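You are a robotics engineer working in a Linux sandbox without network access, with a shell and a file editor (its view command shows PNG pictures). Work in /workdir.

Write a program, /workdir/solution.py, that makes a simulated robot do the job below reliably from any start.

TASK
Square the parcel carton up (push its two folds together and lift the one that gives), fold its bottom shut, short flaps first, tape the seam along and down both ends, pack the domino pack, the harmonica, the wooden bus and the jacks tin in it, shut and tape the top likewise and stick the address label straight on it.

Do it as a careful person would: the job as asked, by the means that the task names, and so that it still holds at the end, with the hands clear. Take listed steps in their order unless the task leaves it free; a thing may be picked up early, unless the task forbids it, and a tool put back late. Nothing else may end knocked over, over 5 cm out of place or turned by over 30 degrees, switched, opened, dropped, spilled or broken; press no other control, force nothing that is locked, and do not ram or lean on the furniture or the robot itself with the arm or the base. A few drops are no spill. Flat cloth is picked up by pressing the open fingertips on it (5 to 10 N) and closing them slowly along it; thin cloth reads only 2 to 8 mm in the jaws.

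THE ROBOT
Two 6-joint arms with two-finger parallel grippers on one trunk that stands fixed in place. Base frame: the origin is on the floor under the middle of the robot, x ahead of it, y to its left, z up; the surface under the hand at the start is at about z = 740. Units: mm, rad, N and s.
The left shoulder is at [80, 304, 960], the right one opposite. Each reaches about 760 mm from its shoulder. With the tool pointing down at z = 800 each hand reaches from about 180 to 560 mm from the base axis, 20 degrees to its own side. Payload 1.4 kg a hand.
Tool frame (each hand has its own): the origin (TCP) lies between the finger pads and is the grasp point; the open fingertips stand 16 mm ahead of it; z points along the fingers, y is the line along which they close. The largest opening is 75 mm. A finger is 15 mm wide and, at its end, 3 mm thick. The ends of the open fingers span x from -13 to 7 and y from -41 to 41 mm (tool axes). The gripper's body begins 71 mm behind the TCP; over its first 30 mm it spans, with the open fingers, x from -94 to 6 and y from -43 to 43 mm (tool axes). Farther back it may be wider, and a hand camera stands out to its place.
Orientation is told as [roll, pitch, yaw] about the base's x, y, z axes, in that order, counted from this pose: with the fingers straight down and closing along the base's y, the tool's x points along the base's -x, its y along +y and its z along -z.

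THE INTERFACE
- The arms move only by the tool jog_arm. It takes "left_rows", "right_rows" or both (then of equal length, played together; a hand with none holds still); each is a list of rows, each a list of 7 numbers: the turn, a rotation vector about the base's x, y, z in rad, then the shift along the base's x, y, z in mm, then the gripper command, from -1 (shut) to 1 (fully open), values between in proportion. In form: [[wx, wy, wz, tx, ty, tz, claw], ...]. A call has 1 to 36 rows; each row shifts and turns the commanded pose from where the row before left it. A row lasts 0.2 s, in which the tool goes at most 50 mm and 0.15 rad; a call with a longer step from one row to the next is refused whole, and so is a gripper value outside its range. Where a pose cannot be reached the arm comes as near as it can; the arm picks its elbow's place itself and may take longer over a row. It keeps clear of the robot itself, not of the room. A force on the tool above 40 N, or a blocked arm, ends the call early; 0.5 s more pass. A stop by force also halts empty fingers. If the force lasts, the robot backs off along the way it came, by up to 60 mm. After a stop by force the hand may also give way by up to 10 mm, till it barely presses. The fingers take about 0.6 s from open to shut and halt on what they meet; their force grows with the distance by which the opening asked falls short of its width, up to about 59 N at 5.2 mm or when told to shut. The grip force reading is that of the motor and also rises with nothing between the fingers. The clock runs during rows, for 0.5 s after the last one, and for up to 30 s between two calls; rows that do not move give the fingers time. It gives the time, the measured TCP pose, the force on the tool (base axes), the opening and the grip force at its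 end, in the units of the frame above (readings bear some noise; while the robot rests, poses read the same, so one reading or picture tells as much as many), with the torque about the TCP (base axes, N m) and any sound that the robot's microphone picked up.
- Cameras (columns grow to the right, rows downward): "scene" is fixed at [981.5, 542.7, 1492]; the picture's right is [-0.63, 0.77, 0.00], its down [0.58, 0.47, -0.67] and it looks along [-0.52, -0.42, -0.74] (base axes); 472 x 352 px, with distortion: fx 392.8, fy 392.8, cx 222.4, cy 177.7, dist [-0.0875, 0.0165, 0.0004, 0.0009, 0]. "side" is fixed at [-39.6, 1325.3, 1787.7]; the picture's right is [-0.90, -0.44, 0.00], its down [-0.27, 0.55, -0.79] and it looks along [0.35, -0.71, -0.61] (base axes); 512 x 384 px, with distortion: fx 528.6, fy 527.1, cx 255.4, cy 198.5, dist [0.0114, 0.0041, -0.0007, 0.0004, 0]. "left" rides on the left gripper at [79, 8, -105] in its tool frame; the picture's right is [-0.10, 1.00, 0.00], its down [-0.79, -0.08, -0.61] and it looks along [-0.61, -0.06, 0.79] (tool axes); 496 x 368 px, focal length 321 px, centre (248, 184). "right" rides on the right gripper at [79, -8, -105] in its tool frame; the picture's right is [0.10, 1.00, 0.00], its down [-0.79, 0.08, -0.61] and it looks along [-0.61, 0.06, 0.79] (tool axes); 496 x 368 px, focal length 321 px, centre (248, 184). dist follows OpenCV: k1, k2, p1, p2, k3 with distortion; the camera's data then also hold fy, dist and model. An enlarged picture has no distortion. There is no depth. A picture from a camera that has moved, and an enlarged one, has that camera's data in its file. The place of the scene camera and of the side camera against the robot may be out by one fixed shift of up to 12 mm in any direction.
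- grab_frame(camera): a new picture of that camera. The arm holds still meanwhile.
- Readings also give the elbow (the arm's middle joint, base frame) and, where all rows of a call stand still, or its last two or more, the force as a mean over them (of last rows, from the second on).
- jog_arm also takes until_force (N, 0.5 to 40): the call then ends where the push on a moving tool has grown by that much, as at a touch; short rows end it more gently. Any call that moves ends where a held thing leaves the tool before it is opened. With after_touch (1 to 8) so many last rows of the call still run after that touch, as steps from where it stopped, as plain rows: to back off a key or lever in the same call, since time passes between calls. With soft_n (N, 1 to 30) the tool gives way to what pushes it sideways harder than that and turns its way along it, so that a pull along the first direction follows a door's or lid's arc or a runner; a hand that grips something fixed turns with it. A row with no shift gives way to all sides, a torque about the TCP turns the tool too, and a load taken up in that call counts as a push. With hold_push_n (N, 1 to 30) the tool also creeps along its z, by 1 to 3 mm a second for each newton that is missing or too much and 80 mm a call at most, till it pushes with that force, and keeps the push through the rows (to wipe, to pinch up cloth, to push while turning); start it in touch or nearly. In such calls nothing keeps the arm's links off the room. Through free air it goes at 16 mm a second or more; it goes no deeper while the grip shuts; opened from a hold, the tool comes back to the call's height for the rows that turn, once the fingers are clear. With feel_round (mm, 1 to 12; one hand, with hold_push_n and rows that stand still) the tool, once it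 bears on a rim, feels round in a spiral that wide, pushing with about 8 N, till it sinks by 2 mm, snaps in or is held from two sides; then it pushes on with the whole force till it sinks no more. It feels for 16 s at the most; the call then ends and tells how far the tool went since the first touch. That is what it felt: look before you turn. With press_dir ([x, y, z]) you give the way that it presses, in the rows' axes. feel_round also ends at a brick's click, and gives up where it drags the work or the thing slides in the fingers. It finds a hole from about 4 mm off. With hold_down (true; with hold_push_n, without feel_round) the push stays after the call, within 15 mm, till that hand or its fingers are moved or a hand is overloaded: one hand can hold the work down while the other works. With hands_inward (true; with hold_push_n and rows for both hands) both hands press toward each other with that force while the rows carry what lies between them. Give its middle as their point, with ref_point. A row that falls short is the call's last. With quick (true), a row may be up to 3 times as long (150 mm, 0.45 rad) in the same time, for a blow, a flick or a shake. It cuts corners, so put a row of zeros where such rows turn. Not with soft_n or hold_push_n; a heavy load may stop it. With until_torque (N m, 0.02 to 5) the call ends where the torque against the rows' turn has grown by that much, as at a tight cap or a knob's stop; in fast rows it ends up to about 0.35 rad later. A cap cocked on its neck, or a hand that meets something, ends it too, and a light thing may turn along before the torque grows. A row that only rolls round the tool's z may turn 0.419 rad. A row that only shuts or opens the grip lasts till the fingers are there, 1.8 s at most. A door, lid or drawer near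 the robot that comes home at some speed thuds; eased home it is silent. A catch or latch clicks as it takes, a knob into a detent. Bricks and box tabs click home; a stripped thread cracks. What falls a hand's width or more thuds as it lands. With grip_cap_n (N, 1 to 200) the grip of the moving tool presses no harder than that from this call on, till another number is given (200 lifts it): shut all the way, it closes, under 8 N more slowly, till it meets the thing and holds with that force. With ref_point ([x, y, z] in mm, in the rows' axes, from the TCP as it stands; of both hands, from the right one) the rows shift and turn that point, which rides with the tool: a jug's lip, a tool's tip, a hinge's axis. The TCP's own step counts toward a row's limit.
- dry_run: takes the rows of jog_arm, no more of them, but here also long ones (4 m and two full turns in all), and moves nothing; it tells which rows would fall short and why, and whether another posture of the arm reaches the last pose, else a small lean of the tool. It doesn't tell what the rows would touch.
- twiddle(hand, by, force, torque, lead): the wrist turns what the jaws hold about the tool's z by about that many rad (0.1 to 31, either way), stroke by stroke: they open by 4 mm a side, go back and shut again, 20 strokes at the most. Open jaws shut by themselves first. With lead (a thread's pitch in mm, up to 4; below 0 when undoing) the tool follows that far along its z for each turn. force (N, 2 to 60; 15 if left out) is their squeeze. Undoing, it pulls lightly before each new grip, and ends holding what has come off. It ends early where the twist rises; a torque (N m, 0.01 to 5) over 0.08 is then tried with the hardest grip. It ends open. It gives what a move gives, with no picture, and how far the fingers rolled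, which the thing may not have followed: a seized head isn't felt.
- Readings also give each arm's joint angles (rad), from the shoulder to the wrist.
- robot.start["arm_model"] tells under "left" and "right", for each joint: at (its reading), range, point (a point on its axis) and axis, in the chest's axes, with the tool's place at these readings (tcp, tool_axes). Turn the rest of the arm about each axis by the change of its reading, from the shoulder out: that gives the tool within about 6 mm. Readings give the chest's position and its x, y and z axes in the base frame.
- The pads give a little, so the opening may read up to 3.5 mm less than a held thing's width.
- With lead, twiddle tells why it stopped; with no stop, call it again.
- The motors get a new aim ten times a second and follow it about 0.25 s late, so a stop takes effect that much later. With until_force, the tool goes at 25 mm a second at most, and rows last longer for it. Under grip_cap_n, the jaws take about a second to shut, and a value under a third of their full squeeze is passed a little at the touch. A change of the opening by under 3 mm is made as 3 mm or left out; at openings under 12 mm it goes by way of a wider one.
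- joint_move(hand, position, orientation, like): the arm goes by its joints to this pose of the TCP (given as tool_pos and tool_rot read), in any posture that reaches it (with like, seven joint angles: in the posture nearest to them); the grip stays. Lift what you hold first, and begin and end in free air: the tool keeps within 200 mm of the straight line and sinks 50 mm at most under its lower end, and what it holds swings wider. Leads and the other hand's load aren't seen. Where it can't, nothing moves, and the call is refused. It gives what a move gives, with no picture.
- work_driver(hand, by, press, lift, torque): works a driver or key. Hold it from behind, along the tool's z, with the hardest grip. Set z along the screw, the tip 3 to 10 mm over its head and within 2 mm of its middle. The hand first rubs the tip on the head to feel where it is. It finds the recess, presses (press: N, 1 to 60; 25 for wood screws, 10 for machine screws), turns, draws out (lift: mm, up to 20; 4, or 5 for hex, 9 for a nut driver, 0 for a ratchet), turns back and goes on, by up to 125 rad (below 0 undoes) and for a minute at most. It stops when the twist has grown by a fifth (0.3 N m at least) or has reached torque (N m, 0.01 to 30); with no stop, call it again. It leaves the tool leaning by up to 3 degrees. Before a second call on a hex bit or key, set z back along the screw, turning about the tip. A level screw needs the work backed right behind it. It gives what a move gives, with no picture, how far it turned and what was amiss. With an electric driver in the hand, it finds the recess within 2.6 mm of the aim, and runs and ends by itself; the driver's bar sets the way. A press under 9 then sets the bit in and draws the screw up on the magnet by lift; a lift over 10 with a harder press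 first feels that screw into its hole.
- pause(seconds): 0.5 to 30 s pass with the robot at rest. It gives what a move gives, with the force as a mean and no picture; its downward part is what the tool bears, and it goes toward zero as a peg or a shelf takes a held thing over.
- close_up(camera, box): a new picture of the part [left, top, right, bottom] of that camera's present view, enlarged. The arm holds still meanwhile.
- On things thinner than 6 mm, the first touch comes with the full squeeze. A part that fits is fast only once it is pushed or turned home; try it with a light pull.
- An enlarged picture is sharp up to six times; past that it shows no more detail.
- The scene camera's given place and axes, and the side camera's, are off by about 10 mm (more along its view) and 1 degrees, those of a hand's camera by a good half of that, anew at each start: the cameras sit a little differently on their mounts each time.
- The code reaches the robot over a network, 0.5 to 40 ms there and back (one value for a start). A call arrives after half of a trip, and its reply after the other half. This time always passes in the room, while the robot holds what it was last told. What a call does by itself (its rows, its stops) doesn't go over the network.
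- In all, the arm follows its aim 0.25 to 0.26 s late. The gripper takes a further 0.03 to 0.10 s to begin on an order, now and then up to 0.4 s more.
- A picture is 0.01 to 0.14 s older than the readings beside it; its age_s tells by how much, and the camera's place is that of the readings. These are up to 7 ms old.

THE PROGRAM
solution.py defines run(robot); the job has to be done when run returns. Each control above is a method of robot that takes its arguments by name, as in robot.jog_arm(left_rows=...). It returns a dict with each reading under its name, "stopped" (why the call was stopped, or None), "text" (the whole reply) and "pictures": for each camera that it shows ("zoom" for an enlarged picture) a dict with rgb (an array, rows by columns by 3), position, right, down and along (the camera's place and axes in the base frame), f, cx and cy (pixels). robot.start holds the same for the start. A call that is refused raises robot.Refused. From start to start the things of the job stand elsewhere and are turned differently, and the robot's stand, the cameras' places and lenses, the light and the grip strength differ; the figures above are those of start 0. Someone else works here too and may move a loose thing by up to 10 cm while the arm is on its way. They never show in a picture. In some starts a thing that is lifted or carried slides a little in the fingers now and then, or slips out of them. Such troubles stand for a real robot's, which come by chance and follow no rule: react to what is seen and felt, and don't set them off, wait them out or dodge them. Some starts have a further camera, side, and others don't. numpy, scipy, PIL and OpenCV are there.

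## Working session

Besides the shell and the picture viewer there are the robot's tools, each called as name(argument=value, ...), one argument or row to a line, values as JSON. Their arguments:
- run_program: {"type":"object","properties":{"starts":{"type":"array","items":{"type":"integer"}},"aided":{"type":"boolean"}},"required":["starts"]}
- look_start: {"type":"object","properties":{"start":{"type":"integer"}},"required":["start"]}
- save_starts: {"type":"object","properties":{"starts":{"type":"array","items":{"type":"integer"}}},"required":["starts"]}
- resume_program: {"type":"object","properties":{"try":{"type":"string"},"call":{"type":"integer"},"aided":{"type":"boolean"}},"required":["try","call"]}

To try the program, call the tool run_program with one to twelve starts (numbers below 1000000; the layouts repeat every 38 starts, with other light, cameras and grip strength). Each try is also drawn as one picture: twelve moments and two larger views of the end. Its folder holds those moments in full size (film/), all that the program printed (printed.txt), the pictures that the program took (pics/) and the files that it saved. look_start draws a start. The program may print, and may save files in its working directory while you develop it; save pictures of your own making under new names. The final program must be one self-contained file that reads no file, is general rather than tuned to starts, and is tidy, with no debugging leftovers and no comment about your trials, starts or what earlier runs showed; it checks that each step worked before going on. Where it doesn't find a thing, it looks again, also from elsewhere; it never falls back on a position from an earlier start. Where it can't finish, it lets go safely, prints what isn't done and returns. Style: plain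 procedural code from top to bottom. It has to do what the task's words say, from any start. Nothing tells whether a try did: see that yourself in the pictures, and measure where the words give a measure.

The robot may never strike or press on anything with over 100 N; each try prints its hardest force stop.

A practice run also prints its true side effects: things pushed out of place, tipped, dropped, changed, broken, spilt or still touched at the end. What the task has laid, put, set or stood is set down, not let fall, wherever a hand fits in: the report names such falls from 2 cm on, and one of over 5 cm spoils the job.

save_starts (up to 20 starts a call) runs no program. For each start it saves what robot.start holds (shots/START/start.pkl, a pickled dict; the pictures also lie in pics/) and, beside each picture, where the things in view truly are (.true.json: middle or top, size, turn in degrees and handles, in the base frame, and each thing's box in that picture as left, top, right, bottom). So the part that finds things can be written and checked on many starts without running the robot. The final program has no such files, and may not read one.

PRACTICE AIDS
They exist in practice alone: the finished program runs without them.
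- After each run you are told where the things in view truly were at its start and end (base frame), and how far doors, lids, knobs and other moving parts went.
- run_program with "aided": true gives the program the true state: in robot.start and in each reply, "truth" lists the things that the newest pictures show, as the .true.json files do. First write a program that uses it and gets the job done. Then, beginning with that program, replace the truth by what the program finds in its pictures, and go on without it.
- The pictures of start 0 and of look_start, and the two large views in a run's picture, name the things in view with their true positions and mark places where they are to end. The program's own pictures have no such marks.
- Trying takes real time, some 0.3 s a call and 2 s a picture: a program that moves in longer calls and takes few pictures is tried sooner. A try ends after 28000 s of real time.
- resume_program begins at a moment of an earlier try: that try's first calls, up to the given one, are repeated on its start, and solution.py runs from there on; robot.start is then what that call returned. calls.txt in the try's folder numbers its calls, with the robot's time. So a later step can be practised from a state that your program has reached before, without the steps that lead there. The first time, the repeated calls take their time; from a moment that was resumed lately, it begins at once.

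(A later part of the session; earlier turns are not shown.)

```bash
cd /workdir; ls; wc -l src/* dev/*.py
```

```text
dev
pics
runs
shots
solution.py
src
start0
tools
v
   434 src/p1_core.py
   176 src/p2_camera.py
   114 src/p3_calib.py
   147 src/p4_things.py
   349 src/p5_carton.py
   128 src/p6_tape.py
    45 dev/boxpnp.py
    57 dev/design.py
    33 dev/drv.py
   363 dev/lib.py
    29 dev/mock.py
    28 dev/pack_study.py
   394 dev/st1.py
    24 dev/study_col.py
    34 dev/study_glob.py
    22 dev/study_joint.py
    19 dev/study_lib.py
    28 dev/study_pose.py
    12 dev/t_cal.py
    22 dev/t_cal2.py
    44 dev/t_cal3.py
    38 dev/t_col.py
    15 dev/t_core.py
    14 dev/t_find.py
    75 dev/vis.py
  2644 total
```

```bash
cd /workdir; cat src/p1_core.py
```

```text
"""Square up a flat parcel carton, tape its bottom, pack it, tape its top and label it.

Units are mm, rad and N. A pose is (position, rotation matrix) of a tool. The program first
calibrates both arms and their cameras on the packing board; from then on all poses are true ones
in the frame of that calibration, and only move() and tool_pose() deal with the robot's own figures.
A solid is a list of boxes, each (middle, axes, half sizes).
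A step that cannot go on raises RuntimeError.
"""
import cv2
import numpy as np

X, Y, Z = np.eye(3)
HANDS = ("left", "right")
SIDE = {"left": 1, "right": -1}
OTHER = {"left": "right", "right": "left"}

state = {}


# ---------------------------------------------------------------- geometry

def vec(*values):
    return np.array(values, float)


def norm(v):
    return float(np.linalg.norm(v))


def unit(v):
    return v / norm(v)


def level(v):
    return v * vec(1, 1, 0)


def cross(a, b):
    return vec(a[1] * b[2] - a[2] * b[1], a[2] * b[0] - a[0] * b[2], a[0] * b[1] - a[1] * b[0])


def rot(w):
    """Rotation matrix of a rotation vector."""
    return cv2.Rodrigues(np.asarray(w, float))[0]


def rotvec(R):
    return cv2.Rodrigues(R)[0].ravel()


def axes(x, y, z):
    return np.column_stack([x, y, z])


def heading(angle):
    return vec(np.cos(angle), np.sin(angle), 0)


def azimuth(v):
    return float(np.arctan2(v[1], v[0]))


def wrap(angle, period=2 * np.pi):
    return (angle + period / 2) % period - period / 2


def drum(middle, R, radius, half_height):
    """A cylinder along the third axis of R, as a solid."""
    half = vec(0.985 * radius, 0.264 * radius, half_height)
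    return [(middle, R @ rot(Z * k * np.pi / 6), half) for k in range(6)]


def stack(solid):
    return [np.array(part) for part in zip(*solid)]


def distances(points, boxes):
    """Signed distance of each point to the nearest of the stacked boxes."""
    middles, Rs, halves = boxes
    beyond = np.abs((points[None] - middles[:, None]) @ Rs) - halves[:, None]
    outside = np.sqrt((np.maximum(beyond, 0) ** 2).sum(2))
    return (outside + np.minimum(beyond.max(2), 0)).min(0)


def least_squares(misfit, x, prior, spread, tolerance, rounds=4):
    """Gauss-Newton fit with a Gaussian prior, in which misfits beyond the tolerance count little."""
    for _ in range(rounds):
        r = misfit(x)
        J = np.column_stack([(misfit(x + 1e-3 * step) - r) * 1e3 for step in np.diag(spread)])
        change = np.zeros(len(x))
        for _ in range(6):
            weight = 1 / (1 + ((r + J @ change) / tolerance) ** 2) / 9
            normal = J.T @ (J * weight[:, None]) + np.eye(len(x))
            change = -np.linalg.solve(normal, J.T @ (weight * r) + (x - prior) / spread)
        x = x + change * spread
        if np.abs(change).max() < 0.01:
            break
    return x


# ---------------------------------------------------------------- the arms

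DOWN = np.diag([-1.0, 1, -1])
TIP = vec(0, 0, 16)
FULL_OPENING = 75
BASE = {hand: vec(60, 300 * SIDE[hand], 960) for hand in HANDS}
SHOULDER, UPPER_ARM, WRIST = 20, 264, 74
FOREARM, FOREARM_BEND = np.hypot(245, 60), np.arctan2(60, 245)
WRIST_TO_TOOL = vec(44, 0, 166.3)
JOINT_LOW = vec(-2.583, -1.536, 0.035, -1.536, 0.035, -2.059)
JOINT_HIGH = vec(3.019, 2.059, 3.054, 1.536, 3.107, 2.059)
SERVO_STIFFNESS = vec(250, 220, 220, 11, 12, 9.5)           # N m per rad
LINK_GIVE = np.radians([0, 0.05, 0.07, 0.4, 0.4, 0.4])      # rad per N m, unseen by the motors
LINK_WEIGHTS = vec(0, 6, 12, 4, 4, 7)


def joints_for(hand, p, R):
    """Joint angles that give a pose, and how far they are from the nearest limit."""
    wrist = p - R @ WRIST_TO_TOOL - BASE[hand]
    swing = azimuth(wrist)
    out, fingers = heading(swing), R[:, 2]
    pitch = (np.arctan2(fingers @ out, fingers[2]) + 1) % (2 * np.pi) - 1
    lean = np.arcsin(np.clip(fingers @ cross(Z, out), -1, 1))
    r = wrist @ out - SHOULDER - WRIST * np.sin(pitch)
    h = wrist[2] - WRIST * np.cos(pitch)
    stretch = (r * r + h * h - UPPER_ARM ** 2 - FOREARM ** 2) / (2 * UPPER_ARM * FOREARM)
    bend = np.arccos(np.clip(stretch, -1, 1))
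    shoulder = np.arctan2(r, h) - np.arctan2(FOREARM * np.sin(bend), UPPER_ARM + FOREARM * np.cos(bend))
    elbow = bend + FOREARM_BEND
    roll = azimuth((rot(Z * swing) @ rot(Y * (pitch - np.pi)) @ rot(X * lean) @ DOWN).T @ R[:, 0])
    s = SIDE[hand]
    q = vec(-s * swing, shoulder, elbow, pitch - shoulder - elbow, np.pi / 2 + s * lean, -s * roll)
    return q, min((q - JOINT_LOW).min(), (JOINT_HIGH - q).min(), bend - 0.25 - max(stretch - 1, 0))


def arm_at(hand, q):
    """The tool's pose at these joint angles, with a point on each joint's axis and these axes."""
    s = SIDE[hand]
    swing, pitch = -s * q[0], q[1] + q[2] + q[3]
    out = heading(swing)
    points = [BASE[hand], BASE[hand] + SHOULDER * out]
    for length, slope in ((UPPER_ARM, q[1]), (FOREARM, q[1] + q[2] - FOREARM_BEND), (WRIST, pitch)):
        points.append(points[-1] + length * (out * np.sin(slope) + Z * np.cos(slope)))
    pitched = rot(Z * swing) @ rot(Y * (pitch - np.pi))
    R = pitched @ rot(X * s * (q[4] - np.pi / 2)) @ DOWN @ rot(Z * -s * q[5])
    across = pitched[:, 1]
    directions = np.array([-s * Z, across, across, across, s * pitched[:, 0], -s * R[:, 2]])
    return points[4] + R @ WRIST_TO_TOOL, R, np.array(points + points[4:]), directions


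def weight_torques(hand, q):
    """Torque of the arm's own weight about each joint, in N m."""
    p, R, points, directions = arm_at(hand, q)
    middles = np.vstack([(points[:3] + points[1:4]) / 2, points[3:5], p + R @ vec(-40, 0, -95)])
    weights = np.cumsum(LINK_WEIGHTS[::-1])[::-1]
    moments = np.cumsum((middles * LINK_WEIGHTS[:, None])[::-1], 0)[::-1] - points * weights[:, None]
    return (moments[:, 0] * directions[:, 1] - moments[:, 1] * directions[:, 0]) / 1000


def corrected(hand, q, torques, errors):
    """True pose at the read joint angles; errors holds six joint offsets, then the base's shift."""
    p, R = arm_at(hand, q + errors[:6] + LINK_GIVE * torques)[:2]
    return p + errors[6:9], R


def read_pose(hand):
    roll, pitch, yaw = state["reading"][hand + "_tool_rot"]
    return vec(*state["reading"][hand + "_tool_pos"]), rot(Z * yaw) @ rot(Y * pitch) @ rot(X * roll) @ DOWN


def true_pose(hand, pose):
    q = joints_for(hand, *pose)[0]
    return corrected(hand, q, weight_torques(hand, q), state["errors"][hand])


def tool_pose(hand):
    return true_pose(hand, read_pose(hand))


def tip_place(hand):
    p, R = tool_pose(hand)
    return p + R @ TIP


def motor_joints(hand, pose):
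    """The joint readings at which the tool truly has this pose, and their margin to the limits."""
    errors = state["errors"][hand]
    q, margin = joints_for(hand, pose[0] - errors[6:9], pose[1])
    q = q - errors[:6] - LINK_GIVE * weight_torques(hand, q)
    return q, min(margin + 0.03, (q - JOINT_LOW).min(), (JOINT_HIGH - q).min())


def placing(point, R, at=TIP):
    """The pose with rotation R that has the tool's point `at` on the given point."""
    return point - R @ at, R


def pushing(hand, pose, force, at=TIP):
    """The pose to ask of the soft arm so that, held up at `pose`, its point `at` exerts the force."""
    shift = state["errors"][hand][6:9]
    q = joints_for(hand, pose[0] - shift, pose[1])[0]
    p, R, points, directions = arm_at(hand, q)
    torques = (np.cross(p + R @ at - points, force) * directions).sum(1) / 1000
    p, R = arm_at(hand, q + torques / SERVO_STIFFNESS)[:2]
    return p + shift, R


def within_reach(hand, pose, margin=0.1):
    """The same fingertip place, with the fingers pitched outward as far as the reach needs."""
    tip = pose[0] + pose[1] @ TIP
    axis = cross(unit(level(tip - BASE[hand])), Z)
    for pitch in np.arange(0, 1.3, 0.03):
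        eased = placing(tip, rot(axis * pitch) @ pose[1])
        if motor_joints(hand, eased)[1] >= margin:
            return eased
    return pose


# ---------------------------------------------------------------- keeping clear

FINGER_LEVELS = ((15, -5, 3), (9, -11, 4), (2, -17, 5.5), (-6, -25, 7), (-14, -32, 10),
                 (-24, -41, 14), (-36, -53, 19), (-48, -72, 25), (-57, -94, 25))     # z, least x, thickness
TRUNK = [(vec(0, 0, 885), np.eye(3), vec(125, 380, 30)), (vec(0, 0, 450), np.eye(3), vec(90, 90, 450))]


def hand_balls(hand, opening):
    """The gripper and its camera as balls (x, y, z, radius) in the tool's frame."""
    balls = []
    for z, least, thickness in FINGER_LEVELS:
        r = thickness / 2
        for x in np.linspace(least + r, 6 - r, 2 + int((6 - least) / (thickness + 6))):
            balls += [(x, s * (opening / 2 + r), z, r) for s in (-1, 1)]
    balls += [(x, y, -79, 13) for x in np.linspace(-83, -5, 4) for y in np.linspace(-34, 34, 4)]
    balls += [(-44, 0, z, 30) for z in (-115, -140, -165)] + [(-85, 0, -113, 14)]
    balls += [(x, 6 * SIDE[hand], -127, 9) for x in (0, 20, 40, 60)] + [(88, 8 * SIDE[hand], -122, 23)]
    return np.array(balls, float)


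def tool_balls(hand, opening=None):
    opening = state["opening"][hand] if opening is None else opening
    return np.vstack([hand_balls(hand, opening), state["load"][hand]])


def arm_balls(hand, q, tool):
    """The whole arm at the read joint angles as balls; the first eight are its shoulder and upper arm."""
    errors = state["errors"][hand]
    p, R, points, directions = arm_at(hand, q + errors[:6])
    shoulder, elbow, wrist, last = points[1:5]
    motor = directions[4] * SIDE[hand]
    links = [(*(points[0] - Z * drop), 48) for drop in (0, 40)]
    links += [(*(shoulder + (elbow - shoulder) * f), 42) for f in np.linspace(0, 1, 6)]
    links += [(*(elbow + (wrist - elbow) * f), 37) for f in np.linspace(0.17, 1, 6)]
    links += [(*(last + motor * d), 30) for d in (25, 50)] + [(*((wrist + last) / 2 + motor * 30), 32)]
    balls = np.vstack([links, np.column_stack([p + tool[:, :3] @ R.T, tool[:, 3]])])
    balls[:, :3] += errors[6:9]
    return balls


def present_joints(hand):
    return joints_for(hand, *read_pose(hand))[0]


def balls_gap(a, b):
    squares = (a[:, :3] ** 2).sum(1)[:, None] + (b[:, :3] ** 2).sum(1) - 2 * a[:, :3] @ b[:, :3].T
    return float((np.sqrt(np.maximum(squares, 0)) - a[:, 3:] - b[:, 3]).min())


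def obstacles(skip=()):
    return stack([box for name, solid in state["solids"].items() if name not in skip for box in solid])


def clearance(balls, boxes, other=None):
    """Free room round an arm. The robot keeps wider of itself, so gaps to it count less."""
    room = [(distances(balls[4:, :3], boxes) - balls[4:, 3]).min(),
            (distances(balls[14:, :3], stack(TRUNK)) - balls[14:, 3]).min() - 15,
            balls_gap(balls[17:], balls[:8]) - 10]
    if other is not None:
        room.append(balls_gap(balls, other) - 25)
    return float(min(room))


# ---------------------------------------------------------------- moving

def command(name, **arguments):
    reply = getattr(state["robot"], name)(**arguments)
    if "left_tool_pos" in reply:
        state["reading"] = reply
    return reply


def resync(*hands):
    """Take a resting, untouched tool's place as the place that it was last sent to."""
    for hand in hands:
        state["aim"][hand] = read_pose(hand)


def play(stations, speed, spin, wait=0, **options):
    """Send the hands through stations (position, rotation, opening) given in the robot's own figures."""
    rows, aims = {hand: [] for hand in stations}, {hand: [state["aim"][hand]] for hand in stations}
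    for leg in zip(*stations.values()):
        steps = {hand: (rotvec(R @ aims[hand][-1][1].T), p - aims[hand][-1][0], opening)
                 for hand, (p, R, opening) in zip(stations, leg)}
        count = int(max(max(norm(w) / spin, norm(d) / speed) for w, d, _ in steps.values())) + 1
        for hand, (w, d, opening) in steps.items():
            p, R = aims[hand][-1]
            rows[hand] += [[*(w / count), *(d / count), 2 * opening / FULL_OPENING - 1]] * count
            aims[hand] += [(p + d * k / count, rot(w * k / count) @ R) for k in range(1, count + 1)]
    for hand in stations:
        rows[hand] += [[0] * 6 + rows[hand][-1][6:]] * wait
        aims[hand] += aims[hand][-1:] * wait
        state["opening"][hand] = stations[hand][-1][2]
    total = len(rows[hand])
    for first in range(0, total, 36):
        batch = {hand + "_rows": np.array(rows[hand][first:first + 36]).tolist() for hand in stations}
        reply = command("jog_arm", **batch, **options)
        state["heard"] += reply["text"]
        for hand in stations:
            state["aim"][hand] = aims[hand][min(first + 36, total)]
        short = "out of reach" in reply["text"] and any(
            norm(read_pose(hand)[0] - state["aim"][hand][0]) > 25 for hand in stations)
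        if reply["stopped"] or short:
            resync(*stations)
            if short or "until_force" not in options:
                raise RuntimeError(f"a move was cut short ({reply['stopped'] or 'out of reach'})")
            return True
    return False


def move(paths, speed=40, spin=0.12, wait=0, opening=None, **options):
    """Move hands along lists of true poses, each with an optional opening. True if a touch ended it."""
    stations = {}
    for hand, path in paths.items():
        stations[hand] = []
        width = state["opening"][hand] if opening is None else opening
        for pose in path:
            q, margin = motor_joints(hand, pose)
            if margin < -0.1:
                raise RuntimeError(f"the {hand} hand cannot reach {pose[0].round()}")
            width = pose[2] if len(pose) > 2 else width
            stations[hand].append((*arm_at(hand, np.clip(q, JOINT_LOW + 0.01, JOINT_HIGH - 0.01))[:2], width))
    return play(stations, speed, spin, wait, **options)


def shift(hand, by, speed=40, **options):
    p, R = state["aim"][hand]
    return play({hand: [(p + by, R, state["opening"][hand])]}, speed, 0.12, **options)


def grip(hands, opening, wait=4, **options):
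    play({hand: [(*state["aim"][hand], opening)] for hand in hands}, 40, 0.12, wait, **options)


def jaw_width(hand):
    return state["reading"][hand + "_grip_width"]


def joint_line(hand, a, b):
    """Joint angles from a (left out) to b, close enough together to be checked and followed."""
    count = int(np.abs((b - a) * vec(500, 450, 400, 280, 220, 130)).sum() / 35) + 1
    return [a + (b - a) * k / count for k in range(1, count + 1)]


def find_route(hand, start, goal, other, skip, margin):
    """A way through joint space that keeps clear, by as few and as slight detours as will do."""
    boxes, tool = obstacles(skip), tool_balls(hand)
    ends = [(arm_at(hand, q)[0], clearance(arm_balls(hand, q, tool), boxes, other) - 2) for q in (start, goal)]
    if ends[1][1] < -4:
        return None

    def is_clear(q):
        p = arm_at(hand, q)[0]
        needed = min([margin] + [room + 0.15 * max(norm(p - end) - 20, 0) for end, room in ends])
        return clearance(arm_balls(hand, q, tool), boxes, other) >= needed

    chance = np.random.default_rng(0)
    for attempt in range(400):
        detour = chance.normal(size=(2, 6)) * min(attempt / 100, 1) * 0.45
        vias = [start + (goal - start) * f + d for f, d in zip((0.15, 0.85), detour)]
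        stops = [start, *np.clip(vias, JOINT_LOW + 0.05, JOINT_HIGH - 0.05), goal] if attempt else [start, goal]
        route = [q for a, b in zip(stops, stops[1:]) for q in joint_line(hand, a, b)]
        if min(q[2] for q in route) > FOREARM_BEND + 0.2 and all(map(is_clear, route[::-4] + route)):
            return route
    return None


def travel_joints(goals, speed=45, skip=(), margin=18):
    """Take the hands to these joint angles through free air: together if they can, else in turn."""
    for order in (list(goals), list(goals)[::-1]):
        places, routes = {hand: present_joints(hand) for hand in HANDS}, {}
        for hand in order:
            other = arm_balls(OTHER[hand], places[OTHER[hand]], tool_balls(OTHER[hand]))
            routes[hand] = find_route(hand, places[hand], goals[hand], other, skip, margin)
            places[hand] = goals[hand]
        if all(routes.values()):
            break
    else:
        raise RuntimeError("there is no free way for the " + " and the ".join(goals) + " hand")
    longest = max(map(len, routes.values()))
    even = {hand: [route[(k + 1) * len(route) // longest - 1 if (k + 1) * len(route) >= longest else 0]
                   for k in range(longest)] for hand, route in routes.items()}
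    tools = {hand: tool_balls(hand) for hand in HANDS}
    together = len(goals) == 2 and all(
        balls_gap(*(arm_balls(hand, even[hand][k], tools[hand]) for hand in HANDS)) > 45 for k in range(longest))
    for group in [even] if together else [{hand: routes[hand]} for hand in order]:
        play({hand: [(*arm_at(hand, q)[:2], state["opening"][hand]) for q in route]
              for hand, route in group.items()}, speed, speed / 320, wait=1)
    resync(*goals)


def travel(goals, opening=None, **options):
    """Take the hands to these true poses through free air."""
    joints = {}
    for hand, pose in goals.items():
        joints[hand], margin = motor_joints(hand, pose)
        if margin < 0:
            raise RuntimeError(f"the {hand} hand cannot reach {pose[0].round()}")
        if opening is not None:
            state["opening"][hand] = opening
    travel_joints(joints, **options)


def settle(goals, speed=20):
    """Move to true poses in free air, then make up for what the soft joints have left."""
    for _ in range(2):
        move({hand: [pose] for hand, pose in goals.items()}, speed)
        resync(*goals)


def room_for(hand, pose, boxes, opening=None):
    """How well a pose can be taken: the free room round the arm, less where a joint nears its limit."""
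    q, margin = motor_joints(hand, pose)
    if margin < 0.03:
        return -100
    return min(clearance(arm_balls(hand, q, tool_balls(hand, opening)), boxes), 150 * margin)
```

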